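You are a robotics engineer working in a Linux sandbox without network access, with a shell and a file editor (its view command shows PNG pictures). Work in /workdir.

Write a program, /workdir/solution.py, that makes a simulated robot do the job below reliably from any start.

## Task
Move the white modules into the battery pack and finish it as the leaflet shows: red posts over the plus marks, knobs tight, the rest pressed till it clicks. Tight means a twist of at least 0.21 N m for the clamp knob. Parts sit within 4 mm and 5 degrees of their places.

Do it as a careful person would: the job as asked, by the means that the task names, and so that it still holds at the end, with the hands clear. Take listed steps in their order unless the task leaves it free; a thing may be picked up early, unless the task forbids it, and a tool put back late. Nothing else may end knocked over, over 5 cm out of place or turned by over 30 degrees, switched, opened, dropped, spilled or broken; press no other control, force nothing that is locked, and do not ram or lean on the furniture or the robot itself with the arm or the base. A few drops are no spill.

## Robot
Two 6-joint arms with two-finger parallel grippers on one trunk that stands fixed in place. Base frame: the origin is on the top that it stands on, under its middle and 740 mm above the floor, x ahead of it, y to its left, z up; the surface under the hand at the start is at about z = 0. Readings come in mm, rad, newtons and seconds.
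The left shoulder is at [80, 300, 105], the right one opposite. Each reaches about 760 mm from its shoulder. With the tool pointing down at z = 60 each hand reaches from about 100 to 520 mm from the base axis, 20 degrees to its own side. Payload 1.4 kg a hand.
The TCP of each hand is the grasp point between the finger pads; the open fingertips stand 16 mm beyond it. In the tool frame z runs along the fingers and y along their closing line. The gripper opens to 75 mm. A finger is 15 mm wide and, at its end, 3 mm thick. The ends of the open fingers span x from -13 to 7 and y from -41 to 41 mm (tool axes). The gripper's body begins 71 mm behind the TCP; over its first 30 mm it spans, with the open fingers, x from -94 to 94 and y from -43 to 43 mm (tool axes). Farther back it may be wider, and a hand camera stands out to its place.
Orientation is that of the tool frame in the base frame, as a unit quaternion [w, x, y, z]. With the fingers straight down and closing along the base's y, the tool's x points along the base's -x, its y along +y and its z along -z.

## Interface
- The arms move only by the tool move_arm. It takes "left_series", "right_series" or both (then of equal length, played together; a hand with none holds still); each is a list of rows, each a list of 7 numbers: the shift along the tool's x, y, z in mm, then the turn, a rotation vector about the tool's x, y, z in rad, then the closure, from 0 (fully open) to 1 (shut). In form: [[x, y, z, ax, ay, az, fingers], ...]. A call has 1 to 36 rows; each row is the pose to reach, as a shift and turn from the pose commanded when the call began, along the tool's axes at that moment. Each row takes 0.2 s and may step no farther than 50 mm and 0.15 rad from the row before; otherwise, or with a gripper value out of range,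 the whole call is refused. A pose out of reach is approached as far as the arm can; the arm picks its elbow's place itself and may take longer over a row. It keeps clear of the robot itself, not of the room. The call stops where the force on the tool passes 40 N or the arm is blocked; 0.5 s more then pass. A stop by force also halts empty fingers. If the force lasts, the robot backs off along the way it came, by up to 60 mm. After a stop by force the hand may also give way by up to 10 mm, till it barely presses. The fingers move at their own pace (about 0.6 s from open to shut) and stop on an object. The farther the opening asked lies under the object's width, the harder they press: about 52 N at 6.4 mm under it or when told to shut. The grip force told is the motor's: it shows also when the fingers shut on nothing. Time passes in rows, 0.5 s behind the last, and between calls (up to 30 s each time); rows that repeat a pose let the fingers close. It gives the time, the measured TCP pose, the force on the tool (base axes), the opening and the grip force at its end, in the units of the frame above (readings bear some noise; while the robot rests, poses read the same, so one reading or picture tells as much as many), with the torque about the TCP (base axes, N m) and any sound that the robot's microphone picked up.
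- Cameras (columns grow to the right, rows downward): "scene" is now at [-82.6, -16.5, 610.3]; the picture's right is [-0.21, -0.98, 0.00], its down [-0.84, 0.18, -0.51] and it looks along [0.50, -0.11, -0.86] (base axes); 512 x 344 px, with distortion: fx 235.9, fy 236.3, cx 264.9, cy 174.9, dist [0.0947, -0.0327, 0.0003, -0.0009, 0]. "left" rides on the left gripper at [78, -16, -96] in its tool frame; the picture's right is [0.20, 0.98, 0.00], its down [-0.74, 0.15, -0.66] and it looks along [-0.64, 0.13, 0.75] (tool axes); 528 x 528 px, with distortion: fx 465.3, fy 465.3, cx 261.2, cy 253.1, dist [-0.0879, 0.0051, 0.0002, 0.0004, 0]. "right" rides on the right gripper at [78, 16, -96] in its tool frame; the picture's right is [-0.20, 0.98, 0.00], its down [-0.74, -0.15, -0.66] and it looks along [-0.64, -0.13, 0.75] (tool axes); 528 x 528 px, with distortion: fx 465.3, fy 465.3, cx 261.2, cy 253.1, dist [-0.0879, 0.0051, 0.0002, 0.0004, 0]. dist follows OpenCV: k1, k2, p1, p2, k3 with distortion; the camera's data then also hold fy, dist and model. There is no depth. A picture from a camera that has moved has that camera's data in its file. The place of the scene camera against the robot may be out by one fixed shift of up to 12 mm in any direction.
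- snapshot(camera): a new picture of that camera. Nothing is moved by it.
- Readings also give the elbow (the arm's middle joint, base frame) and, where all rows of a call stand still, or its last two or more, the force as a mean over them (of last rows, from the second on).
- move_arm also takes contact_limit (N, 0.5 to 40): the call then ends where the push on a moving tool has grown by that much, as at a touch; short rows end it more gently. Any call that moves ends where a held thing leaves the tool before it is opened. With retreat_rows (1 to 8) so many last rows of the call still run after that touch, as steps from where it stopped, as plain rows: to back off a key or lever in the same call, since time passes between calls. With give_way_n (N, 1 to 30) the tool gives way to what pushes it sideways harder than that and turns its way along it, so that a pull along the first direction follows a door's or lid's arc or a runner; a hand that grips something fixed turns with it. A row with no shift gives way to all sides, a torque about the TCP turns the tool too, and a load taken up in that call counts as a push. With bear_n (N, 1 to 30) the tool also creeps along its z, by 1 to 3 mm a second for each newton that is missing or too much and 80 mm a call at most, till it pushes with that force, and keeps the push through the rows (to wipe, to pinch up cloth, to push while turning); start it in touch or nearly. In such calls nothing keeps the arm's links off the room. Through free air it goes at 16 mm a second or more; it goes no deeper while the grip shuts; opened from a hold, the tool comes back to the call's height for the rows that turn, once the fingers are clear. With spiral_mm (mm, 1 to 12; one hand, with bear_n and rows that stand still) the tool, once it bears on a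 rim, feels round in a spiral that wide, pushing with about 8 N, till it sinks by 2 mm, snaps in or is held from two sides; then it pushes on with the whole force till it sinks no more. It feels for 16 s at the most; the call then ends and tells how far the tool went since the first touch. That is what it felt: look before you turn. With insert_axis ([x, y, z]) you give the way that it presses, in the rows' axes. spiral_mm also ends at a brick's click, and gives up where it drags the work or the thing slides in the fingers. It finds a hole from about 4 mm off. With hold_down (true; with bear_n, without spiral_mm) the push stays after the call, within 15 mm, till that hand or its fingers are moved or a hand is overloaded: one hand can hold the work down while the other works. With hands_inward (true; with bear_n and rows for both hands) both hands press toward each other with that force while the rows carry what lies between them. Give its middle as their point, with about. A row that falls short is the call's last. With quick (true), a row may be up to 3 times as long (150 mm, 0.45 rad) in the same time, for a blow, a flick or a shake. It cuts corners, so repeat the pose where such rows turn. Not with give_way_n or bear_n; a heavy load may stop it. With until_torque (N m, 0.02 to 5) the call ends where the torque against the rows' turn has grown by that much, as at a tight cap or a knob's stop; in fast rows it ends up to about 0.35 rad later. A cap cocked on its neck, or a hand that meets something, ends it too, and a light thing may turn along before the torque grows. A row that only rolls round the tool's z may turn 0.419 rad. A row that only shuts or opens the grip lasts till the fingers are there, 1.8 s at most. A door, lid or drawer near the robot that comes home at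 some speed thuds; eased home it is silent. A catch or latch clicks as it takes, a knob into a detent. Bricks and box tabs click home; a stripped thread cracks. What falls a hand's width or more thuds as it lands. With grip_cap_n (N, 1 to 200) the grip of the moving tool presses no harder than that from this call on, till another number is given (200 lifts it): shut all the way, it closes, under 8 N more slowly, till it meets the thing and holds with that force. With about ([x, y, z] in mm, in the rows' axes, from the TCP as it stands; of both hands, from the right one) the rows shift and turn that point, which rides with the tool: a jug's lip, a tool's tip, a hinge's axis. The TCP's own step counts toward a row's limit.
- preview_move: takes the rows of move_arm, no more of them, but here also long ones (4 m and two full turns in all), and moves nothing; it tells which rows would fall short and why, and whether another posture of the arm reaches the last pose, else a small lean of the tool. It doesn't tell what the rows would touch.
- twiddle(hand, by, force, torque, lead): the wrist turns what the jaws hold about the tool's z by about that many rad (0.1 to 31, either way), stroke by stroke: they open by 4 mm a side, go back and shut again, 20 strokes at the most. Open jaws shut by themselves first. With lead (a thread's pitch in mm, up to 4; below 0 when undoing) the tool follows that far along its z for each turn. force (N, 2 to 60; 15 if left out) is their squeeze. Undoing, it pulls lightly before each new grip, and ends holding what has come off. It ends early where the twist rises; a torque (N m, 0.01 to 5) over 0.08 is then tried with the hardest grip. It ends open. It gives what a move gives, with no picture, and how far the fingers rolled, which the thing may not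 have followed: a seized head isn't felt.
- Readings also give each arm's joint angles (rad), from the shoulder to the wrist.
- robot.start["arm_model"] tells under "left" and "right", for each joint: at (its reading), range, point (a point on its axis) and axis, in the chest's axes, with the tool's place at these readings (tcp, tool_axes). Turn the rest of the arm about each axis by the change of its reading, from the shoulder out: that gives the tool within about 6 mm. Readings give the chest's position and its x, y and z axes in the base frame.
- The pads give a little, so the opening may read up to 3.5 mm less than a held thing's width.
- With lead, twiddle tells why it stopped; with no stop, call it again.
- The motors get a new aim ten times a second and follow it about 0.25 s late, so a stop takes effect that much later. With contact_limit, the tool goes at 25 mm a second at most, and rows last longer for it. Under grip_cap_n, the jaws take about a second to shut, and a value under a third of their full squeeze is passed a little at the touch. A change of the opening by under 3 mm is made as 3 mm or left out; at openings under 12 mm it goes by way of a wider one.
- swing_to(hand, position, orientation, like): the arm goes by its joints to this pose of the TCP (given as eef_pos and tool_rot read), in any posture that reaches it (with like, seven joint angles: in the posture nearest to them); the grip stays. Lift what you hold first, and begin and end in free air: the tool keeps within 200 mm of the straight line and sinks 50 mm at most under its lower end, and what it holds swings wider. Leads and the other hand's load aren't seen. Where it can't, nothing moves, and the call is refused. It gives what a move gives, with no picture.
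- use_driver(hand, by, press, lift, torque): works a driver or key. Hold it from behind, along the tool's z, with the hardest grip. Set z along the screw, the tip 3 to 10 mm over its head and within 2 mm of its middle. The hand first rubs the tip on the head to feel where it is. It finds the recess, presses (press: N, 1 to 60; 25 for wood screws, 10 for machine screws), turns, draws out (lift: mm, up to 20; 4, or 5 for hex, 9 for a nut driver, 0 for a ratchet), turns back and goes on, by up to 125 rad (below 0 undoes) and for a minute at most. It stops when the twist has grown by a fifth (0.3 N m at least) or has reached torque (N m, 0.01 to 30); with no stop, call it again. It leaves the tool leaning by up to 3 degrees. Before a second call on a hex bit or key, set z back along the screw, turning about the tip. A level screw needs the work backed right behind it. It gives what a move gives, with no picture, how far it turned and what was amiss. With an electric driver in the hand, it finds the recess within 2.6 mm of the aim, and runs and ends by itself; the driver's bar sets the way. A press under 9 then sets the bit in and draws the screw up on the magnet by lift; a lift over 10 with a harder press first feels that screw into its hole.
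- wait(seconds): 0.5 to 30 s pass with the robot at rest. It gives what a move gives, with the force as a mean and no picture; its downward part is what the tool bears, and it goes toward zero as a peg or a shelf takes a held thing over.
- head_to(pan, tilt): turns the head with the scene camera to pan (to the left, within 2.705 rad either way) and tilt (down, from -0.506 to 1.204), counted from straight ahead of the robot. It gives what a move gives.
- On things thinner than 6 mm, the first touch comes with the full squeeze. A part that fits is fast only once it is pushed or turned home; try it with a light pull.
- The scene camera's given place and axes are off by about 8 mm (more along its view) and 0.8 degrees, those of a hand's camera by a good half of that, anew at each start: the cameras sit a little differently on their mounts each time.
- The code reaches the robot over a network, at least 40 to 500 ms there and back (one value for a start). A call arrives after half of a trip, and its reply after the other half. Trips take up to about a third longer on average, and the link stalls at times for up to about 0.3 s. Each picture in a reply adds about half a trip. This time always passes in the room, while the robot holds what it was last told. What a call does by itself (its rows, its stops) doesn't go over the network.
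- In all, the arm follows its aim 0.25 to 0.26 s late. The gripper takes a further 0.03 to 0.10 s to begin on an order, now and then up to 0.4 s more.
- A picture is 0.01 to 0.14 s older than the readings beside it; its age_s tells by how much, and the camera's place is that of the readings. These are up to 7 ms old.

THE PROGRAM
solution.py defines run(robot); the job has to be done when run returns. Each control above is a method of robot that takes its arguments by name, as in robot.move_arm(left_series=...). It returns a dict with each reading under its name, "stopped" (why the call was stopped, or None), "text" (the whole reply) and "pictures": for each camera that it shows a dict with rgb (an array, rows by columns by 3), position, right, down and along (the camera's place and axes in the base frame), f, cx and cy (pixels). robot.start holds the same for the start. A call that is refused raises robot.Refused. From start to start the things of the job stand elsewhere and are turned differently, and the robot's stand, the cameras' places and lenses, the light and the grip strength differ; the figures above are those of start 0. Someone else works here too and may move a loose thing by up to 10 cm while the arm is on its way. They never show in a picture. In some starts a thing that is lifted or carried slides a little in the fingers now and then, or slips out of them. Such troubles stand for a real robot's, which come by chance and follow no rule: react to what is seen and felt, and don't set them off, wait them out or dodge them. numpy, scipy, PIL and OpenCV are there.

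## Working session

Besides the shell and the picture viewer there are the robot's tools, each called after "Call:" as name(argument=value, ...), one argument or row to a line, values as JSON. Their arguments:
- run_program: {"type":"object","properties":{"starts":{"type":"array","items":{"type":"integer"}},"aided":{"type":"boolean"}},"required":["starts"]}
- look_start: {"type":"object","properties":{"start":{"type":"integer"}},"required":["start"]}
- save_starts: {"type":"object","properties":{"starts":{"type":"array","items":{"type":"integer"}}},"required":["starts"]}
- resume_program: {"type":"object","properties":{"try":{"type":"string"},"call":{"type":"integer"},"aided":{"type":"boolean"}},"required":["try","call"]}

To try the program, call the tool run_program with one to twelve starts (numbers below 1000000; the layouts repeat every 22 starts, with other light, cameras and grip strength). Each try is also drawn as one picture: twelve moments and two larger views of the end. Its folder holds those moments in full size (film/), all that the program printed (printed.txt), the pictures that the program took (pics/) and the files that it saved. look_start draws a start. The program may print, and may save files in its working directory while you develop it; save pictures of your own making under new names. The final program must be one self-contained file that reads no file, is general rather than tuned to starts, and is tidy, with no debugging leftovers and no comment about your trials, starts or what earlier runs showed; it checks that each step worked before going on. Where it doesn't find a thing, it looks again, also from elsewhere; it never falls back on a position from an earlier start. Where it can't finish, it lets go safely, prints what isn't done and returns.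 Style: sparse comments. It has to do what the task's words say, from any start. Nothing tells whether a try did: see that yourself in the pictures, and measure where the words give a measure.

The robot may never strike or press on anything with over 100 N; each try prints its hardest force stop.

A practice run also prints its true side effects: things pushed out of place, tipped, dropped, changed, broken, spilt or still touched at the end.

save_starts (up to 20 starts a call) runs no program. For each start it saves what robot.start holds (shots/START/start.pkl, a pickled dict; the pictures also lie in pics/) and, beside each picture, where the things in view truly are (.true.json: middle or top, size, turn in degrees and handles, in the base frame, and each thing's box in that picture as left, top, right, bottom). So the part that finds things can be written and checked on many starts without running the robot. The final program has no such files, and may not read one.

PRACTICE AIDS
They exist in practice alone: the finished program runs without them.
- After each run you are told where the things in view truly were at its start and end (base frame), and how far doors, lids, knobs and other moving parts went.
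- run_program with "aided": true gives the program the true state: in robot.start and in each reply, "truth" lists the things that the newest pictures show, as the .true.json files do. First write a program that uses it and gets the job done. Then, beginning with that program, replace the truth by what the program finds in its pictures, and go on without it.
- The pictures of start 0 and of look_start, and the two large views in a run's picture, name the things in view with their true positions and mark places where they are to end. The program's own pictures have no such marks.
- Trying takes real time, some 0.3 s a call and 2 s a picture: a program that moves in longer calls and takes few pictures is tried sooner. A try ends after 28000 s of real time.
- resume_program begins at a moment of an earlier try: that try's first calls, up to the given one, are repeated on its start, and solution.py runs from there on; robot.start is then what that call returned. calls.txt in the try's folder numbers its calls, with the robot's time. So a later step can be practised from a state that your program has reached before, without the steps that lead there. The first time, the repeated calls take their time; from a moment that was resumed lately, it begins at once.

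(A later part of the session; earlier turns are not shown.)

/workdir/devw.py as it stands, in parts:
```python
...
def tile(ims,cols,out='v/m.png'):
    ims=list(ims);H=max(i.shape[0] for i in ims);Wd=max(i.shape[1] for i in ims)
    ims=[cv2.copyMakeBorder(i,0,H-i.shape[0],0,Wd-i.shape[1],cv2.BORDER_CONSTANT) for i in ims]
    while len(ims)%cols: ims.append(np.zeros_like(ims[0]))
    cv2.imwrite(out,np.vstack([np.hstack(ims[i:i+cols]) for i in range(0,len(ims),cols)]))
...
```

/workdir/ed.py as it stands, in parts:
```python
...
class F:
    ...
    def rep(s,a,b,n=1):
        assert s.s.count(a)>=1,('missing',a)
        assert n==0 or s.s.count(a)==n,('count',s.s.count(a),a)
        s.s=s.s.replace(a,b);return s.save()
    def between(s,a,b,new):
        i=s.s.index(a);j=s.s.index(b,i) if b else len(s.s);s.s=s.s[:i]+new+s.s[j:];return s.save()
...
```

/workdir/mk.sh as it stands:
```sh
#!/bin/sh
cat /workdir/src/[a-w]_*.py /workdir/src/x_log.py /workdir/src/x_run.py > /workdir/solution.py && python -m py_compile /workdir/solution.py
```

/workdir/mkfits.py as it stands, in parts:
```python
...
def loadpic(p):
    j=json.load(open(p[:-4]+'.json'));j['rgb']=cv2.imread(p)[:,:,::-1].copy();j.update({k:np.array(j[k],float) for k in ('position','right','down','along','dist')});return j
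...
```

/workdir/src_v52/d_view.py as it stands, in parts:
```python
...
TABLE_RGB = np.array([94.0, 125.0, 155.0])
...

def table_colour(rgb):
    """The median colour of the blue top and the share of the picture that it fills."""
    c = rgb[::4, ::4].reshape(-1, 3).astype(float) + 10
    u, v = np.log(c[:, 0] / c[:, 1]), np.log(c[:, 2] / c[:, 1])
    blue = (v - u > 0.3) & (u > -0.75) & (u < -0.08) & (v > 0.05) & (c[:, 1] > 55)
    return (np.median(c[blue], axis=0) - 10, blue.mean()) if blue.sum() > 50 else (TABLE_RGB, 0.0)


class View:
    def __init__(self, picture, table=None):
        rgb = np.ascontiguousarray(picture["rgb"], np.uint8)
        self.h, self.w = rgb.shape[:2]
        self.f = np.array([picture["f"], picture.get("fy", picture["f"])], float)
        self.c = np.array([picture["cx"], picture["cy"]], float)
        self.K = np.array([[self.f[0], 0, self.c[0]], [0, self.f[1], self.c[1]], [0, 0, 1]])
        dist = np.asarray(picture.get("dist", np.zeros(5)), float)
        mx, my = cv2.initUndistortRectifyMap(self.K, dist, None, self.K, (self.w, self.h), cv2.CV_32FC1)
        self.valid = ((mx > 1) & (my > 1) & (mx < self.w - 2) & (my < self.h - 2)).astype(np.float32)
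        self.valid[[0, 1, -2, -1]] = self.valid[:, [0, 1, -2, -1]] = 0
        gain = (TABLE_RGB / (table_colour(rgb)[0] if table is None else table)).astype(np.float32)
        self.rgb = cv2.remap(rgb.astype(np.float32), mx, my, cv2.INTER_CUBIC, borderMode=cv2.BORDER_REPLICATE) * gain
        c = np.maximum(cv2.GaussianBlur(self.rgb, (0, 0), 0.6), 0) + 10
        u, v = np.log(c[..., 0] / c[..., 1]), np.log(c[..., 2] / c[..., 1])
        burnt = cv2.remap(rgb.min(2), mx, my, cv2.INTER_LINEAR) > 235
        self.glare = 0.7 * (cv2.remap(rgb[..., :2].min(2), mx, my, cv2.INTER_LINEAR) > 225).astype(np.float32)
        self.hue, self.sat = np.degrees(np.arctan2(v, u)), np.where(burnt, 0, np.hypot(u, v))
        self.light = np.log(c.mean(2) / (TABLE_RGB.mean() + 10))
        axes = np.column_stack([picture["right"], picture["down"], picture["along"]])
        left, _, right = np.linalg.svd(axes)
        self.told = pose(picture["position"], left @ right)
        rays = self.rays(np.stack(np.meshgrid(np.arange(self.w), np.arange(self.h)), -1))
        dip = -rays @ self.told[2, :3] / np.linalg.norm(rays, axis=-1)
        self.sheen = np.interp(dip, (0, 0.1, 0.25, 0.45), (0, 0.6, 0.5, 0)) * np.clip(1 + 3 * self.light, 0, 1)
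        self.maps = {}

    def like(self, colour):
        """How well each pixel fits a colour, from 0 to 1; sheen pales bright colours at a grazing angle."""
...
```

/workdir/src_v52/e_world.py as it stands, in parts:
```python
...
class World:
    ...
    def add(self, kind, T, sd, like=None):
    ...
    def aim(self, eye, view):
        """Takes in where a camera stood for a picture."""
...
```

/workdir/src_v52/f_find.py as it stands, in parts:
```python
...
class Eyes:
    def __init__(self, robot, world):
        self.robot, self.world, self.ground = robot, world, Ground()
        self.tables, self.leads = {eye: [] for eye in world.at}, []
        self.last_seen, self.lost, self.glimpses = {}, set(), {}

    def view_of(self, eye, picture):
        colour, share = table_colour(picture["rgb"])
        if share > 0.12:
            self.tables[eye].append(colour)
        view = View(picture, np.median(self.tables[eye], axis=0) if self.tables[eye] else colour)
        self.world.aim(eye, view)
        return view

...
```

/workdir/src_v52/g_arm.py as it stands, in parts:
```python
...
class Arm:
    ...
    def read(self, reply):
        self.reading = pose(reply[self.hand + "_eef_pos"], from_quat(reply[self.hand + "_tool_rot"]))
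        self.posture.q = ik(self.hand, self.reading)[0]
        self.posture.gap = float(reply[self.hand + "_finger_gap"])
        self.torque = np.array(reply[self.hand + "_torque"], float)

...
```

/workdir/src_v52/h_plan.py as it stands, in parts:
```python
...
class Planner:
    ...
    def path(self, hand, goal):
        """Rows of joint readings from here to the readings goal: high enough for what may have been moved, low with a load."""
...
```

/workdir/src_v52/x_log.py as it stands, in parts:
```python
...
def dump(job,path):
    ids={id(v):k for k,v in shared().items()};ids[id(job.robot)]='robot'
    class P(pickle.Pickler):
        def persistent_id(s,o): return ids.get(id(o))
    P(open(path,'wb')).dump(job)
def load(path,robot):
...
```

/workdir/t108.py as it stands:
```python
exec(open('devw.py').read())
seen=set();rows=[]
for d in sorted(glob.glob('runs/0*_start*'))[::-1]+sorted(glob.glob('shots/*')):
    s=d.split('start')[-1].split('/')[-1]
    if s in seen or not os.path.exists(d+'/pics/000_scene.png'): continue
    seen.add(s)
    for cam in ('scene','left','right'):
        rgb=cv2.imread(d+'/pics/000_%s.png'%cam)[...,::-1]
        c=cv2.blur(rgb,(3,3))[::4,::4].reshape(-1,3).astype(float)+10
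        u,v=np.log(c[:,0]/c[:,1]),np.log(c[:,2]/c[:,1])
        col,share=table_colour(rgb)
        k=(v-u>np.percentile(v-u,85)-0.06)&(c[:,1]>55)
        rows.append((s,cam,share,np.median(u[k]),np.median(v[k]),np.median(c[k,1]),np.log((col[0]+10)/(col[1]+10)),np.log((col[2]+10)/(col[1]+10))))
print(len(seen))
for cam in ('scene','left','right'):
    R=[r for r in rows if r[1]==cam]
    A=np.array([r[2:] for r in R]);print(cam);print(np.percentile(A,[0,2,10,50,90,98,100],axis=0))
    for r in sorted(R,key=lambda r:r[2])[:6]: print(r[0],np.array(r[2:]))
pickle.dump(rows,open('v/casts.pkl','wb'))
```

```bash
cd /workdir; cat src/i_cell.py; cat devw.py; cat rp.py; cat t109.py; grep -n "COLOURS" -A22 src/b_shapes.py | head -60
```

```text
# Both arms and the cameras together: getting about, and finding what is on the table.

PARKED = np.array([1.35, -0.05, 1.0, 1.3, 0.0, 0.0])


class Cell:
    def __init__(self, robot):
        self.robot, self.world = robot, World()
        self.arms = {hand: Arm(robot, self.world, hand) for hand in HANDS}
        self.arms["left"].other, self.arms["right"].other = self.arms["right"], self.arms["left"]
        self.eyes = Eyes(robot, self.world)
        self.planner = Planner(self.world, self.eyes.ground)
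        self.parked, self.started, self.surveyed = set(), False, False

    @property
    def chassis(self):
        return self.world.all(CHASSIS)[0]

    def go(self, hand, q):
        self.arms[hand].follow(self.planner.path(hand, q))

    def park(self, hand):
        if hand not in self.parked:
            self.go(hand, PARKED * (SIDE[hand], 1, 1, 1, 1, 1))
            self.parked.add(hand)

    def take_up(self, hand):
        """Makes a hand the working one, with the other out of its way."""
        self.park(self.arms[hand].other.hand)
        self.parked.discard(hand)
        return self.arms[hand]

    def travel(self, hand, T):
        self.go(hand, self.take_up(hand).joints_for(T))

    def nearer_hand(self, point):
        return "left" if point[1] > 0 else "right"

    def bring_camera(self, point, distance=330.0, aside=0.0, hands=HANDS):
        """Sets a hand's camera where it sees a point; gives that hand, or None where there is no such view."""
        for hand in sorted(hands, key=lambda hand: hand != self.nearer_hand(point)):
            if np.linalg.norm(point - arm_foot(hand)) < 900:
                self.take_up(hand)
                T = self.planner.view_pose(hand, point, distance, aside)
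                with contextlib.suppress(NoWay):
                    if T is not None:
                        self.travel(hand, T)
                        return hand
        return None

    def look_at(self, point, distance=330.0, aside=0.0, hands=HANDS):
        hand = self.bring_camera(point, distance, aside, hands)
        return self.eyes.look(hand) if hand else []

    def scan(self, pans=(0.0, 0.6, -0.6), tilt=1.0):
        for hand in HANDS:
            self.park(hand)
        fitted = []
        for pan in pans:
            self.robot.head_to(pan=pan, tilt=tilt)
            fitted += self.eyes.look("scene")
        return fitted

    def lift_clear(self):
        """Raises both hands from where they start, straight up."""
        for hand, arm in self.arms.items():
            if hand not in self.parked:
                arm.follow(rows_through(hand, [arm.posture.q, self.planner.raised(hand, arm.posture.q, 240)]))

    def calibrate(self, hand):
        middle = apply(self.chassis.T, (0, -24, 10))
        toward = unit((arm_foot(hand) - middle) * (1, 1, 0)) * max(np.linalg.norm(arm_foot(hand) - middle) - 520, 0)
        for distance, aside in ((400, 0), (300, 0.9), (300, -0.9)):
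            self.look_at(middle + toward, distance, aside, [hand])

    def search(self, kinds, patient=True, looks=30):
        """Follows up leads and looks over the table that nothing accounts for, till none of these kinds is missing."""
        eyes, ground = self.eyes, self.eyes.ground
        fresh = np.min([np.linalg.norm(ground.points - arm_foot(hand), axis=-1) for hand in HANDS], axis=0) < 740
        for leaflet in self.world.all(LEAFLET):
            x, y, _ = np.moveaxis(apply(inv(leaflet.T), ground.points), -1, 0)
            fresh &= (np.abs(x) > 235 + 0.4 * y) | (y < -15)
        lost = [eyes.last_seen.pop(kind) for kind in kinds if kind in eyes.last_seen]
        for count in range(looks if patient else 9 * len(lost)):
            wanted = set(kinds) & set(eyes.missing())
            if not wanted:
                break
            if count == 12:
                eyes.lost |= wanted
                self.scan()
            eyes.leads = [(kind, T, score) for kind, T, score in eyes.leads if eyes.lacks(kind) and eyes.is_vacant(kind, T)]
            leads = [3 * score * ground.near(apply(T, kind.shape.middle), 25) for kind, T, score in eyes.leads if kind in wanted]
            worth = np.max([0.6 * ground.unexplained(self.planner.obstacles()) + 0.01 * ground.outline] + leads, axis=0)
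            worth = worth + sum(1.5 * ground.near(point, 130) * ground.outline for point in lost)
            place = ground.points[np.unravel_index((worth * fresh).argmax(), worth.shape)]
            fresh = fresh * (1 - 0.75 * ground.near(place, 80))
            self.look_at(place, 330, (0, 0.8, -0.8)[count % 3])
            dbg('search', [k.name for k in wanted], place) #dbg

    def regain(self, things):
        """Looks for things that may have been moved together, ever farther from where they were."""
        hands = [hand for hand, arm in self.world.arms.items() if not arm.held]
        for shift in (3, 12, 45):
            self.world.shake(things, shift)
            pan = math.atan2(things[0].T[1, 3], things[0].T[0, 3] + 80)
            if things[0] in self.scan([pan]) + self.look_at(things[0].T[:3, 3], hands=hands):
                return
        raise Missing(f"the {things[0]} is not where it was")

    def survey(self):
        for hand in HANDS if not self.started else ():
            self.world.fit(hand, self.eyes.view_of(hand, self.robot.start["pictures"][hand]), None, least=0.45)
        self.started = True
        self.lift_clear()
        self.scan()
        if not self.world.all(CHASSIS):
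            self.scan((0.3, -0.3), 0.85)
            self.search([CHASSIS])
        if not self.world.all(CHASSIS):
            raise Missing("the chassis was not found")
        for hand in HANDS:
            self.calibrate(hand)
        for hand in HANDS:
            self.park(hand)
        self.eyes.drop_guesses()
        self.scan()
        dbg('leaflet', [t.T[:3, 3] for t in self.world.all(LEAFLET)]) #dbg
        self.search(KINDS, looks=12)
        self.surveyed = True
exec(open('fitgeo.py').read())
def world_from(r):
    W=World()
    for h in HANDS: W.arms[h].q=ik(h,reading(r,h))[0];W.arms[h].gap=r[h+'_finger_gap']
    return W
def overlay(W,eye,view,scale=2,extra=()):
    im=cv2.resize(np.clip(view.rgb,0,255).astype(np.uint8)[:,:,::-1].copy(),None,fx=scale,fy=scale,interpolation=cv2.INTER_CUBIC)
    C=W.camera(eye)[0];sc=W.scene(eye)
    for k,t in enumerate(W.things):
        E=Edges(view,C,sc,k,step=2.5 if eye=='scene' else 4,most=600)
        for p in E.uv: cv2.circle(im,(int((p[0]+0.5)*scale*16-8),int((p[1]+0.5)*scale*16-8)),10,(0,255,255),-1,cv2.LINE_AA,4)
    if eye in HANDS: im=im[::-1,::-1].copy()
    for t,txt in extra:
        p=view.project(apply(inv(C)@W.where(t),t.shape.middle))
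        if eye in HANDS: p=np.array([view.w,view.h])-p
        cv2.putText(im,txt,(int(p[0]*scale)+8,int(p[1]*scale)-8),0,0.4,(0,255,0),1)
    return im
def tile(ims,cols,out='v/m.png'):
    ims=list(ims);H=max(i.shape[0] for i in ims);Wd=max(i.shape[1] for i in ims)
    ims=[cv2.copyMakeBorder(i,0,H-i.shape[0],0,Wd-i.shape[1],cv2.BORDER_CONSTANT) for i in ims]
    while len(ims)%cols: ims.append(np.zeros_like(ims[0]))
    cv2.imwrite(out,np.vstack([np.hstack(ims[i:i+cols]) for i in range(0,len(ims),cols)]))
KN={'pack chassis':CHASSIS,'pack module':MODULE,'cooling spacer':SPACER,'clamp frame':FRAME,'clamp knob':KNOB,'busbar link':LINK}
def truth_pose(t):
    T=flat(*t['centre'][:2],t['yaw']*DEG,t['foot_top_z'][0])
    return T@pose((0,24,0)) if t['name']=='pack chassis' else T
def load_truth(s):
    out={}
    for c in ('scene','left','right'):
        d=json.load(open(f'shots/{s}/pics/000_{c}.true.json'))
        for t in d if isinstance(d,list) else d.get('things',d): out[tuple(t['centre'])]=t
    return list(out.values())
def add_truth(W,truth,sd=spread((0.4,0.4,0.1),(0.1,0.1,0.4))):
    for t in truth:
        if t['name'] in KN: W.add(KN[t['name']],truth_pose(t),sd)
# rp.py RUN ck upto [calls to draw]: replays logged replies through the present code
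import sys,os
exec(open('devw.py').read())
class Done(BaseException): pass
class Replay:
    class Refused(Exception): pass
    def __init__(s,d,n,upto):
        s.d=d;s.calls=pickle.load(open(d+'/log.pkl','rb'))[1];s.upto=upto
        s.start={'pictures':{h:loadpic(d+'/pics/000_%s.png'%h) for h in HANDS}} if os.path.exists(d+'/pics/000_left.png') else None
        C=[l.split() for l in open(d+'/calls.txt') if l.split()[0].isdigit()]
        s.base=int(C[-1][0])-len(s.calls);s.n=n
        P=sorted(glob.glob(d+'/pics/*.png'),key=lambda p:int(os.path.basename(p).split('_')[0]))
        S=[s.base+i+1 for i,c in enumerate(s.calls) if c[0]=='snapshot'];s.pics=dict(zip(S,P[-len(S):]))
    def __getattr__(s,name):
        if name.startswith('__'): raise AttributeError(name)
        def f(**kw):
            s.hook(s.n)
            if s.n>=s.upto: raise Done()
            c=s.calls[s.n-s.base];s.n+=1
            if c[0]!=name: print('DIVERGED at',s.n,c[0],name);raise Done()
            r=dict(c[2])
            if name=='snapshot': r['pictures']={c[1]['camera']:loadpic(s.pics[s.n])};s.last=(s.n,c[1]['camera'])
            return r
        return f
def replay(run,ck,upto,draw=(),each=None,scale=1.2):
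    d='runs/'+run;R=Replay(d,ck,upto);R.last=(0,None);job=load(d+'/ck_%d.pkl'%ck,R);ims=[]
    take=job.eyes.view_of
    def view_of(eye,p): R.view=take(eye,p);return R.view
    job.eyes.view_of=view_of
    def hook(n):
        if each: each(n,job,R)
        if R.last[0]==n and n in draw:
            im=overlay(job.world,R.last[1],R.view,scale);cv2.putText(im,str(n),(3,14),0,0.5,(0,255,255),1);ims.append(im)
    R.hook=hook
    globals()['dbg']=lambda *a:print(R.n,*a)
    try: job.work()
    except Done: pass
    if ims: tile(ims,min(len(ims),2 if scale>1 else 3))
    return job
if sys.argv[0]=='rp.py':
    def each(n,job,R):
        c=R.calls[n-R.base-1];hand=next((h for h in HANDS if h+'_series' in c[1]),None)
        if hand: T=job.world.tool(hand);print(n,hand,len(c[1][hand+'_series']),'tool',T[:3,3],'z',T[:3,2]*10,'F',c[2][hand+'_contact_force'],'gap',c[2][hand+'_finger_gap'],'q',job.world.arms[hand].q/DEG)
        else: print(n,c[0])
    job=replay(sys.argv[1],int(sys.argv[2]),int(sys.argv[3]),[int(a) for a in sys.argv[4:]],each)
import sys
a=sys.argv[1:];sys.argv=['x']
exec(open('rp.py').read())
ims=[]
for run,ck in zip(a[::2],a[1::2]):
    job=load('runs/%s/ck_%s.pkl'%(run,ck),None)
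    for t in job.world.things: print(t,t.T[:3,3],'%.0f'%(yaw_of(t.T)/DEG),t.T[2,:3],t.support)
    for e,v in job.eyes.tables.items(): print(e,len(v),np.median(v,0) if v else None)
    print([(k.name,apply(T,k.shape.middle).round(),round(s,2)) for k,T,s in job.eyes.leads][-25:])
    g=job.eyes.ground;ob=job.planner.obstacles()
    im=np.dstack([255*g.bare,255*np.clip(g.unexplained(ob),0,1),120*g.outline+120*g.under(ob)]).astype(np.uint8)
    ims.append(cv2.resize(im.transpose(1,0,2)[::-1,::-1],None,fx=5,fy=5,interpolation=cv2.INTER_NEAREST))
cv2.imwrite('v/m.png',np.vstack(ims))
6:COLOURS = {
7-    "any": (0, 180, 0, 9, 0, 9),
8-    "table": (141, 10, 0.21, 0.46, 0.3, 1.7),
9-    "sky": (158, 8, 0.62, 2.5, 0.55, 2.0),
10-    "orange": (-41, 13, 0.55, 2.5, 0.4, 1.9),
11-    "red": (3, 10, 0.5, 2.5, 0.4, 1.6),
12-    "green": (-159, 17, 0.48, 2.5, 0.25, 1.4),
13-    "brass": (-78, 10, 0.38, 1.2, 0.45, 1.9),
14-    "copper": (-36, 14, 0.28, 1.0, 0.35, 1.9),
15-    "white": (0, 180, 0, 0.09, 0.65, 3.0),
16-    "paper": (0, 180, 0, 0.17, 0.9, 3.0),
17-    "steel": (0, 180, 0, 0.08, 0.65, 3.0),
18-    "shiny": (0, 180, 0, 0.18, 0.25, 3.0),
19-    "dark": (0, 180, 0, 0.17, 0.0, 0.75),
20-}
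21:COLOUR_NAMES = list(COLOURS)
22-ANY, TABLE = 0, 1
23-METALS = [COLOUR_NAMES.index(name) for name in ("brass", "copper")]
24:SHADE = np.array([{"dark": -1, "white": 1, "steel": 1}.get(name, 0) for name in COLOURS])
25-
26-
27-class Solid:
28-    def __init__(self, rings, colour, rims=True, ribs=True, edges=True, bulk=True):
29-        """rims, ribs: whether the creases along and across the rings show; bulk: whether things can run into it."""
30-        rings = np.asarray(rings, float)
31-        m, n = rings.shape[:2]
32-        self.corners = rings.reshape(-1, 3)
33-        self.colour, self.bulk = COLOUR_NAMES.index(colour), bulk
34-        k = np.arange(n)
35-        nxt = (k + 1) % n
36-        sides = np.cross(rings[1:, nxt] - rings[:-1], rings[1:] - rings[:-1, nxt]).reshape(-1, 3)
37-        ends = [np.cross(r, r[nxt]).sum(0) for r in (rings[0], rings[-1])]
38-        normals = np.vstack([sides, ends])
39-        normals /= np.linalg.norm(normals, axis=1, keepdims=True)
40-        on = np.vstack([rings[:-1].reshape(-1, 3), rings[0, 0], rings[-1, 0]])
41-        normals *= np.sign(np.sum(normals * (on - self.corners.mean(0)), axis=1, keepdims=True))
42-        self.planes = np.column_stack([normals, np.sum(normals * on, axis=1)])
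43-        low, top, rows = (m - 1) * n, (m - 1) * n + 1, []
44-        thin = np.linalg.norm(rings[-1, 0] - rings[0, 0]) < 0.2
45-        for j in range(m - 1 if thin else 0, m):
46-            rows += [(j * n + i, j * n + nxt[i], (j - 1) * n + i if j else low, j * n + i if j < m - 1 else top, rims)
```

```bash
cd /workdir; export OMP_NUM_THREADS=1 OPENBLAS_NUM_THREADS=1; ls runs | tail -30; ls runs/056_start146 | head -80; time python t108.py
```

```text
048_start125
048_start126
049_start123
050_start123
051_start123
052_start127
052_start128
052_start130
052_start131
052_start132
052_start133
053_start134
053_start135
053_start136
053_start137
053_start138
053_start139
054_start135
055_start135
056_start140
056_start141
056_start142
056_start143
056_start144
056_start145
056_start146
056_start147
056_start148
056_start149
x027_start39
calls.txt
ck_0.pkl
ck_1038.pkl
ck_104.pkl
ck_114.pkl
ck_126.pkl
ck_139.pkl
ck_150.pkl
ck_159.pkl
ck_169.pkl
ck_180.pkl
ck_189.pkl
ck_202.pkl
ck_212.pkl
ck_227.pkl
ck_238.pkl
ck_252.pkl
ck_262.pkl
ck_273.pkl
ck_281.pkl
ck_292.pkl
ck_305.pkl
ck_315.pkl
ck_323.pkl
ck_334.pkl
ck_347.pkl
ck_357.pkl
ck_375.pkl
ck_385.pkl
ck_398.pkl
ck_408.pkl
ck_416.pkl
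ck_428.pkl
ck_441.pkl
ck_492.pkl
ck_551.pkl
ck_563.pkl
ck_572.pkl
ck_586.pkl
ck_59.pkl
ck_596.pkl
ck_610.pkl
ck_620.pkl
ck_635.pkl
ck_645.pkl
ck_660.pkl
ck_672.pkl
ck_680.pkl
ck_69.pkl
ck_693.pkl
ck_704.pkl
ck_714.pkl
ck_728.pkl
ck_737.pkl
ck_750.pkl
ck_80.pkl
ck_847.pkl
ck_91.pkl
ck_944.pkl
ck_end.pkl
dbg.txt
film
film.png
lags.pkl
log.pkl
pics
printed.txt
solution.py
103
scene
[[  0.    -0.36   0.02  97.    -0.37   0.1 ]
 [  0.23  -0.33   0.11 108.08  -0.34   0.12]
 [  0.28  -0.29   0.14 112.2   -0.29   0.14]
 [  0.34  -0.25   0.18 126.    -0.25   0.18]
 [  0.4   -0.22   0.22 152.    -0.22   0.22]
 [  0.45  -0.2    0.24 156.96  -0.2    0.25]
 [  0.47  -0.18   0.28 163.    -0.2    0.28]]
141 [  0.    -0.2    0.02 134.    -0.26   0.2 ]
105 [  0.22  -0.18   0.13 119.    -0.2    0.13]
129 [  0.23  -0.22   0.09 132.    -0.23   0.1 ]
133 [  0.24  -0.24   0.13 114.    -0.24   0.14]
20 [  0.25  -0.21   0.16 156.    -0.21   0.17]
5 [  0.25  -0.24   0.15 128.    -0.24   0.15]
left
[[  0.03  -0.5    0.11  69.    -0.4    0.11]
 [  0.14  -0.33   0.12  81.12  -0.34   0.12]
 [  0.16  -0.31   0.14  89.    -0.31   0.14]
 [  0.34  -0.26   0.18 107.    -0.26   0.18]
 [  0.55  -0.22   0.23 129.8   -0.22   0.23]
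 [  0.68  -0.2    0.26 141.92  -0.21   0.25]
 [  0.72  -0.16   0.29 149.    -0.19   0.29]]
132 [  0.03  -0.16   0.11 117.    -0.19   0.11]
146 [ 0.13 -0.25  0.18 69.   -0.25  0.18]
124 [ 0.14 -0.25  0.14 86.   -0.25  0.15]
80 [ 0.15 -0.21  0.14 97.   -0.22  0.14]
63 [ 0.15 -0.2   0.12 89.   -0.21  0.13]
14 [ 0.15 -0.23  0.19 81.   -0.24  0.19]
right
[[  0.34  -0.37   0.09  70.    -0.37   0.1 ]
 [  0.38  -0.33   0.12 101.04  -0.34   0.12]
 [  0.45  -0.31   0.14 113.2   -0.31   0.14]
 [  0.55  -0.27   0.19 131.    -0.27   0.19]
 [  0.67  -0.22   0.22 154.    -0.23   0.23]
 [  0.7   -0.21   0.25 168.96  -0.22   0.25]
 [  0.72  -0.21   0.26 182.    -0.21   0.26]]
3 [  0.34  -0.21   0.15 159.    -0.22   0.16]
47 [ 0.37 -0.25  0.17 70.   -0.24  0.16]
133 [  0.38  -0.22   0.09 121.    -0.23   0.1 ]
5 [  0.38  -0.21   0.13 134.    -0.23   0.13]
115 [  0.39  -0.21   0.17 139.    -0.23   0.17]
135 [  0.41  -0.27   0.17 114.    -0.27   0.18]
real	0m3.351s
user	0m3.184s
sys	0m0.135s
```

```bash
cd /workdir; export OMP_NUM_THREADS=1 OPENBLAS_NUM_THREADS=1; cp -r src src_v56; cat > t111.py <<'EOF'
exec(open('devw.py').read())
BLUE=np.array([-0.26,0.19])
def tints(rgb):
    c = cv2.blur(rgb, (3, 3))[::4, ::4].reshape(-1, 3) + 10.0
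    return c, np.log(c[:, [0, 2]] / c[:, 1:2])
def counts(rgb):
    c,uv=tints(rgb)
    k=(c[:,1]>55)&(c.max(1)<260)
    return np.histogram2d(*uv[k].T,160,[(-0.8,0.8)]*2)[0]/len(c)
def cast_of(H,eps=0.0,sp=0.12):
    g=np.stack(np.meshgrid(*[np.arange(160)*0.01-0.795]*2,indexing='ij'),-1)
    top=np.roll(cv2.GaussianBlur(H,(0,0),2),np.round(-100*BLUE).astype(int),(0,1))
    grey=cv2.GaussianBlur(H,(0,0),5)
    S=top*(grey+eps*grey.max())*np.exp(-0.5*np.sum(g**2,-1)/sp**2)
    return g[np.unravel_index(S.argmax(),S.shape)]
if __name__=='__main__':
    seen=set();data=[]
    for d in sorted(glob.glob('runs/0*_start*'))[::-1]:
        s=d.split('start')[-1]
        if s in seen or not os.path.exists(d+'/pics/000_scene.png'): continue
        seen.add(s)
        for cam in ('scene','left','right'):
            P=sorted(glob.glob(d+'/pics/*_%s.png'%cam),key=lambda p:int(os.path.basename(p).split('_')[0]))
            P=P[1:7] if cam=='scene' else P[:6]
            if len(P)>=5: data.append((s,cam,[cv2.imread(p)[...,::-1].copy() for p in P]))
    print(len(data))
    rng=np.random.default_rng(0)
    HH=[]
    for s,cam,P in data:
        H0=[counts(p) for p in P]
        g=np.exp(rng.uniform(-0.22,0.22,3)*(1,0,1))
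        H1=[counts(np.clip(p*g,0,255).astype(np.uint8)) for p in P]
        HH.append((s,cam,H0,H1,np.log(g[[0,2]])))
    pickle.dump(HH,open('v/hh.pkl','wb'))
EOF
time python t111.py
cat > t112.py <<'EOF'
__name__='x'
exec(open('t111.py').read())
HH=pickle.load(open('v/hh.pkl','rb'))
for eps,sp in ((0.01,0.12),(0.03,0.12),(0.01,0.2),(0.003,0.2),(0.03,0.2),(0.01,1)):
    bad=np.zeros((2,6),int);names=[]
    for s,cam,H0,H1,g in HH:
        ref=cast_of(sum(H0),0.01,0.15)
        for n in range(len(H0)):
            a=cast_of(sum(H0[:n+1]),eps,sp);b=cast_of(sum(H1[:n+1]),eps,sp)
            bad[0,n]+=np.abs(a-ref).max()>0.06;bad[1,n]+=np.abs(b-0.92*g-ref).max()>0.06
            if np.abs(a-ref).max()>0.06: names.append((s,cam,n))
    print(eps,sp,bad.tolist(),names[:8])
R=np.array([cast_of(sum(h[2]),0.01,0.15) for h in HH]);print(np.percentile(R,[0,1,10,50,90,99,100],axis=0))
for h,r in zip(HH,R):
    if np.abs(r).max()>0.09: print(h[0],h[1],r)
EOF
time python t112.py
```

```text
243
0.01 0.12 [[0, 0, 0, 0, 0, 0], [1, 1, 1, 1, 1, 1]] []
0.03 0.12 [[0, 0, 0, 0, 0, 0], [1, 2, 2, 2, 1, 1]] []
0.01 0.2 [[0, 0, 0, 0, 0, 0], [0, 0, 0, 0, 0, 0]] []
0.003 0.2 [[0, 0, 0, 0, 0, 0], [0, 0, 0, 0, 0, 0]] []
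0.03 0.2 [[0, 0, 0, 0, 0, 0], [0, 0, 0, 0, 0, 0]] []
0.01 1 [[0, 0, 0, 0, 0, 0], [0, 0, 0, 0, 0, 0]] []
[[-0.23 -0.17]
 [-0.09 -0.09]
 [-0.05 -0.06]
 [ 0.01 -0.02]
 [ 0.04  0.04]
 [ 0.06  0.08]
 [ 0.1   0.1 ]]
147 left [-0.23  0.1 ]
141 scene [ 0.05 -0.17]
133 right [ 0.05 -0.1 ]
132 left [ 0.1  -0.09]
129 scene [ 0.04 -0.09]
113 scene [-0.09  0.02]
0 left [-0.05  0.09]
27 left [-0.11  0.04]
23 right [-0.09  0.04]
real	0m22.697s
user	0m17.335s
sys	0m3.058s

real	0m21.606s
user	0m20.031s
sys	0m1.548s
```

```bash
cd /workdir; export OMP_NUM_THREADS=1 OPENBLAS_NUM_THREADS=1; grep -n "table_colour\|\.tables\|View(" src/*.py *.py | grep -v "^solution\|^final\|^t[0-9]" | head -20
python - <<'EOF'
from ed import F
F('d').between('def table_colour(rgb):','class View:','''class Balance:
    """The blue top's colour as one camera shows it. The camera's cast is the shift of tint that fits both the greys and the top."""

    def __init__(self):
        self.counts, self.cast, self.colours = np.zeros((160, 160)), np.zeros(2), []

    def learn_cast(self, tints):
        self.counts += np.histogram2d(*tints.T, 160, [(-0.8, 0.8)] * 2)[0]
        shifts = np.stack(np.meshgrid(*[np.arange(-0.795, 0.8, 0.01)] * 2, indexing="ij"), -1)
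        blue = np.log((TABLE_RGB[[0, 2]] + 10) / (TABLE_RGB[1] + 10))
        top = np.roll(cv2.GaussianBlur(self.counts, (0, 0), 2), np.round(-100 * blue).astype(int), (0, 1))
        grey = cv2.GaussianBlur(self.counts, (0, 0), 5)
        fit = (top + 1e-3) * (grey + 0.01 * grey.max() + 1e-3) * np.exp(-0.5 * np.sum(shifts ** 2, axis=-1) / 0.22 ** 2)
        self.cast = shifts[np.unravel_index(fit.argmax(), fit.shape)]

    def table(self, rgb):
        c = cv2.blur(rgb.astype(np.float32), (3, 3))[::4, ::4].reshape(-1, 3) + 10
        tints, lit = np.log(c[:, [0, 2]] / c[:, 1:2]), c[:, 1] > 55
        if len(self.colours) < 12:
            self.learn_cast(tints[lit & (c.max(1) < 260)])
        u, v = (tints - self.cast).T
        blue = lit & (v - u > 0.3) & (u > -0.5) & (u < -0.08) & (v > 0.05)
        colour = np.median(c[blue], axis=0) - 10 if blue.sum() > 50 else TABLE_RGB
        if blue.mean() > 0.12:
            self.colours.append(colour)
        return np.median(self.colours, axis=0) if self.colours else colour


''')
F('d').rep('def __init__(self, picture, table=None):\n        rgb = np.ascontiguousarray(picture["rgb"], np.uint8)','def __init__(self, picture, balance):\n        rgb = np.ascontiguousarray(picture["rgb"], np.uint8)')
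F('d').rep('(table_colour(rgb)[0] if table is None else table))','balance.table(rgb))')
F('f').rep('self.tables, self.leads = {eye: [] for eye in world.at}, []','self.balances, self.leads = {eye: Balance() for eye in world.at}, []')
F('f').between('        colour, share = table_colour(picture["rgb"])','        self.world.aim(eye, view)','        view = View(picture, self.balances[eye])\n')
EOF
cat ed.py; grep -n "class Balance" -A32 src/d_view.py; grep -n "def view_of" -A6 src/f_find.py; cat src/x_log.py; cat src/x_run.py
```

```text
src/d_view.py:17:def table_colour(rgb):
src/d_view.py:36:        gain = (TABLE_RGB / (table_colour(rgb)[0] if table is None else table)).astype(np.float32)
src/f_find.py:253:        self.tables, self.leads = {eye: [] for eye in world.at}, []
src/f_find.py:257:        colour, share = table_colour(picture["rgb"])
src/f_find.py:259:            self.tables[eye].append(colour)
src/f_find.py:260:        view = View(picture, np.median(self.tables[eye], axis=0) if self.tables[eye] else colour)
sol_old.py:669:def table_colour(rgb):
sol_old.py:688:        gain = (TABLE_RGB / (table_colour(rgb)[0] if table is None else table)).astype(np.float32)
sol_old.py:1387:        self.tables, self.leads = {eye: [] for eye in world.at}, []
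sol_old.py:1391:        colour, share = table_colour(picture["rgb"])
sol_old.py:1393:            self.tables[eye].append(colour)
sol_old.py:1394:        view = View(picture, np.median(self.tables[eye], axis=0) if self.tables[eye] else colour)
import glob
class F:
    def __init__(s,key): s.p=glob.glob('/workdir/src/%s*.py'%key)[0];s.s=open(s.p).read()
    def rep(s,a,b,n=1):
        assert s.s.count(a)>=1,('missing',a)
        assert n==0 or s.s.count(a)==n,('count',s.s.count(a),a)
        s.s=s.s.replace(a,b);return s.save()
    def between(s,a,b,new):
        i=s.s.index(a);j=s.s.index(b,i) if b else len(s.s);s.s=s.s[:i]+new+s.s[j:];return s.save()
    def save(s): open(s.p,'w').write(s.s);return s
17:class Balance:
18-    """The blue top's colour as one camera shows it. The camera's cast is the shift of tint that fits both the greys and the top."""
19-
20-    def __init__(self):
21-        self.counts, self.cast, self.colours = np.zeros((160, 160)), np.zeros(2), []
22-
23-    def learn_cast(self, tints):
24-        self.counts += np.histogram2d(*tints.T, 160, [(-0.8, 0.8)] * 2)[0]
25-        shifts = np.stack(np.meshgrid(*[np.arange(-0.795, 0.8, 0.01)] * 2, indexing="ij"), -1)
26-        blue = np.log((TABLE_RGB[[0, 2]] + 10) / (TABLE_RGB[1] + 10))
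27-        top = np.roll(cv2.GaussianBlur(self.counts, (0, 0), 2), np.round(-100 * blue).astype(int), (0, 1))
28-        grey = cv2.GaussianBlur(self.counts, (0, 0), 5)
29-        fit = (top + 1e-3) * (grey + 0.01 * grey.max() + 1e-3) * np.exp(-0.5 * np.sum(shifts ** 2, axis=-1) / 0.22 ** 2)
30-        self.cast = shifts[np.unravel_index(fit.argmax(), fit.shape)]
31-
32-    def table(self, rgb):
33-        c = cv2.blur(rgb.astype(np.float32), (3, 3))[::4, ::4].reshape(-1, 3) + 10
34-        tints, lit = np.log(c[:, [0, 2]] / c[:, 1:2]), c[:, 1] > 55
35-        if len(self.colours) < 12:
36-            self.learn_cast(tints[lit & (c.max(1) < 260)])
37-        u, v = (tints - self.cast).T
38-        blue = lit & (v - u > 0.3) & (u > -0.5) & (u < -0.08) & (v > 0.05)
39-        colour = np.median(c[blue], axis=0) - 10 if blue.sum() > 50 else TABLE_RGB
40-        if blue.mean() > 0.12:
41-            self.colours.append(colour)
42-        return np.median(self.colours, axis=0) if self.colours else colour
43-
44-
45-class View:
46-    def __init__(self, picture, balance):
47-        rgb = np.ascontiguousarray(picture["rgb"], np.uint8)
48-        self.h, self.w = rgb.shape[:2]
49-        self.f = np.array([picture["f"], picture.get("fy", picture["f"])], float)
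256:    def view_of(self, eye, picture):
257-        view = View(picture, self.balances[eye])
258-        self.world.aim(eye, view)
259-        return view
260-
261-    def take(self, eye):
262-        return self.view_of(eye, self.robot.snapshot(camera=eye)["pictures"][eye])
import os, sys, time, pickle, traceback, json
np.set_printoptions(precision=1,suppress=True,linewidth=170)
CFG=json.load(open('/workdir/cfg.json')) if os.path.exists('/workdir/cfg.json') else {}
class Log:
    def __init__(s,robot):
        s.robot=robot; s.calls=[]; s.start=robot.start; s.Refused=robot.Refused; s.base=0
    def __getattr__(s,name):
        if name.startswith('__'): raise AttributeError(name)
        def f(**kw):
            t0=time.time()
            r=getattr(s.robot,name)(**kw)
            SPENT[name]=SPENT.get(name,0)+time.time()-t0
            s.calls.append((name,kw,{k:v for k,v in r.items() if k!='pictures'},None))
            if r.get('stopped'): dbg('STOPPED',r['stopped'].split(';')[0])
            odd=[k for k in r if k not in KNOWN and 'stopped in' not in k and 'stops so' not in k and 'joints allow' not in k and 'mean force' not in k]
            if odd: dbg('KEYS',{k:r[k] for k in odd})
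            return r
        return f
    def save(s): pickle.dump(({},s.calls),open('log.pkl','wb'));pickle.dump(LAGS,open('lags.pkl','wb'))
    @property
    def n(s): return s.base+len(s.calls)
KNOWN=['truth','taken','stopped','text','t','chest position','chest axes','head pan, tilt','pictures']+[h+'_'+k for h in HANDS for k in ('eef_pos','tool_rot','contact_force','torque','finger_gap','grasp_force','joint angles','elbow')]
LOG=[None];SPENT={};LAGS=[]
def mmdeg(d): return '[%.1f %.1f %.1f | %.1f %.1f %.1f]'%(*d[:3],*(d[3:]/DEG))
def dbg(*a):
    if LOG[0] is None: return print(*a)
    with open('dbg.txt','a') as f: print(LOG[0].n,*a,file=f)
def shared():
    d={}
    for k in KINDS:
        d['k'+k.name]=k;d['s'+k.name]=k.shape
        for i,g in enumerate(k.grasps): d['g%d%s'%(i,k.name)]=g
    for n in ('Job','World','Arm','Eyes','Planner','Ground','Thing','Posture','Lag','Seat','Grasp','Edges','Glimpse','View'): d['c'+n]=globals()[n]
    return d
def dump(job,path):
    ids={id(v):k for k,v in shared().items()};ids[id(job.robot)]='robot'
    class P(pickle.Pickler):
        def persistent_id(s,o): return ids.get(id(o))
    P(open(path,'wb')).dump(job)
def load(path,robot):
    d=shared();d['robot']=robot
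    class U(pickle.Unpickler):
        def persistent_load(s,k): return d.get(k)
    job=U(open(path,'rb')).load()
    job.planner.__dict__.setdefault('failures',[]);job.__dict__.setdefault('attempt',None);job.eyes.__dict__.setdefault('last_seen',{});job.eyes.__dict__.setdefault('lost',set());job.eyes.__dict__.setdefault('glimpses',{})
    job.__dict__.setdefault('promise',None);job.__dict__.setdefault('started',True);job.__dict__.setdefault('surveyed',True)
    for t in job.world.things: t.__dict__.setdefault('fallen',False);t.__dict__.setdefault('setbacks',0);t.__dict__.setdefault('unseen',0);t.__dict__.setdefault('support',1);t.__dict__.setdefault('votes',0);t.__dict__.setdefault('dropped',t.fallen)
    for s in sum(job.steps,[]): s.__dict__.setdefault('meant',inv(job.chassis.T)@s.thing.T if s.thing else None)
    return job
class Enough(BaseException): pass
def checkpoint(job):
    if LOG[0] is None: return
    dump(job,'ck_%d.pkl'%LOG[0].n); dbg('---')
    if sum(s.thing is not None for st in job.steps for s in st)>=CFG.get('parts',99): raise Enough()

if CFG.get('drops'):
    _go=Cell.go;DROPPED={}
    def go(self,hand,q):
        arm=self.arms[hand];t=arm.posture.held
        rng=np.random.default_rng(int(abs(q.sum())*1e6))
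        p=CFG['drops'].get(t.kind.name,0) if t else 0
        if t and not t.dropped and DROPPED.get(t.kind,0)<CFG.get('most',2) and rng.random()<p:
            DROPPED[t.kind]=DROPPED.get(t.kind,0)+1
            call=arm.call
            def spoilt(name,**kw):
                if name!='move_arm': return call(name,**kw)
                rows=kw[hand+'_series'];k=min(len(rows)-1,int(rng.integers(4,8) if rng.random()<0.4 else rng.integers(4,max(len(rows),5))))
                rows=[r[:6]+[1.0 if i<k else max(0,1-(t.width+5)/75)] for i,r in enumerate(rows[:k+3])]
                del arm.call
                call(name,**{hand+'_series':rows})
                arm.closure=rows[-1][6];arm.command,arm.adrift=arm.reading,True
                dbg('DROP',t,'row',k,'at',self.world.where(t)[:3,3])
                raise Slip('forced drop')
            arm.call=spoilt
        try: _go(self,hand,q)
        finally: arm.__dict__.pop('call',None)
    Cell.go=go
    def work(self):
        self.persist(self.survey, lambda: self.surveyed, 6)
        for seats in self.steps:
            if not self.persist(lambda: self.advance(seats), lambda: all(seat.fast for seat in seats), 10 + 2 * len(seats)):
                dbg('STEP FAILED',seats[0].kind.name)
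                if self.held: self.arms[self.held.hand].grip(70);self.recover()
    Job.work=work
    def clamp(self,seats):
        for s in seats: s.fast=True
    Job.clamp=clamp
def run(robot):
    robot=LOG[0]=Log(robot);t0=time.time()
    try:
        if robot.start['t']>0:
            job=load('/workdir/runs/%s/ck_%d.pkl'%tuple(CFG['from']),robot);robot.base=CFG['from'][1]
            fresh=Job(robot)
            for k,v in vars(fresh).items(): job.__dict__.setdefault(k,v)
            for h in HANDS:
                for k,v in vars(fresh.arms[h]).items(): job.arms[h].__dict__.setdefault(k,v)
            for a,b in zip(sum(job.steps,[]),sum(fresh.steps,[])): a.__dict__.update({k:v for k,v in vars(b).items() if k not in ('thing','fast','turns','meant')});a.__dict__.setdefault('turns',0);a.__dict__.setdefault('fast',a.thing is not None)
            job.eyes.__dict__.setdefault('last_seen',{})
            for t in job.world.things: t.__dict__.setdefault('setbacks',0)
        else: job=Job(robot)
        if CFG.get('exp'): exec(open('/workdir/'+CFG['exp']).read(),dict(globals(),job=job,robot=robot))
        else: job.work();job.finish()
    except Enough: pass
    except Exception: dbg(''.join(l for l in traceback.format_exc().splitlines(True) if l.startswith('  File') or not l.startswith(' '))); print(traceback.format_exc().splitlines()[-1])
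    print(robot.n,'calls %.0fs'%(time.time()-t0),{k:int(v) for k,v in SPENT.items()})
    dump(job,'ck_end.pkl')
    robot.save()
```

```bash
cd /workdir; export OMP_NUM_THREADS=1 OPENBLAS_NUM_THREADS=1; python - <<'EOF'
from ed import F
F('x_log').rep("'Glimpse','View'):","'Glimpse','View','Balance'):")
F('x_log').rep("    return job\n","""    if 'balances' not in job.eyes.__dict__:
        job.eyes.balances={e:Balance() for e in job.eyes.tables}
        for e,v in job.eyes.tables.items(): job.eyes.balances[e].colours=list(v)
    return job
""")
EOF
./mk.sh; sed -i "s/for e,v in job.eyes.tables.items(): print(e,len(v),np.median(v,0) if v else None)/for e,v in job.eyes.balances.items(): print(e,len(v.colours),v.cast*100,np.median(v.colours,0) if v.colours else None)/" t109.py
cat > t113.py <<'EOF'
exec(open('devw.py').read())
ims=[]
for run,cam,idx in (('056_start147','left',(0,2,4,6,8,10)),('056_start141','scene',(1,2,3))):
    P=sorted(glob.glob('runs/%s/pics/*_%s.png'%(run,cam)),key=lambda p:int(os.path.basename(p).split('_')[0]))
    B=Balance()
    for i,p in enumerate(P[:max(idx)+1]):
        v=View(loadpic(p),B);print(run,i,B.cast*100,B.colours[-1] if B.colours else None)
        if i in idx:
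            a=np.clip(v.rgb,0,255).astype(np.uint8)[...,::-1]
            b=(255*np.dstack([v.like('table'),v.like('white'),np.maximum(v.like('dark')*0.5,v.like('orange'))])).astype(np.uint8)
            im=np.vstack([a,b]);ims.append(cv2.resize(im,None,fx=0.45,fy=0.45,interpolation=cv2.INTER_AREA))
tile(ims,6)
EOF
python t113.py
```

```text
056_start147 0 [-23.5   9.5] [ 70.89 123.   167.94]
056_start147 1 [-23.5   9.5] [ 70.89 123.   167.94]
056_start147 2 [-23.5   9.5] [ 84.   142.33 192.56]
056_start147 3 [-23.5   9.5] [ 66.67 117.33 160.89]
056_start147 4 [-23.5   9.5] [ 89.67 153.89 210.33]
056_start147 5 [-23.5   9.5] [ 90.67 156.67 214.44]
056_start147 6 [-23.5   9.5] [ 73.89 129.   176.44]
056_start147 7 [-23.5   9.5] [ 75.   131.44 180.33]
056_start147 8 [-23.5   9.5] [ 96.11 157.78 212.  ]
056_start147 9 [-23.5   9.5] [ 83.78 142.56 194.11]
056_start147 10 [-23.5   9.5] [ 67.78 117.33 159.67]
056_start141 0 [  5.5 -17.5] [ 99.   123.78 127.22]
056_start141 1 [  5.5 -17.5] [ 99.11 123.89 127.11]
056_start141 2 [  5.5 -17.5] [ 97.28 122.44 125.89]
056_start141 3 [  5.5 -17.5] [ 95.33 120.56 124.11]
```

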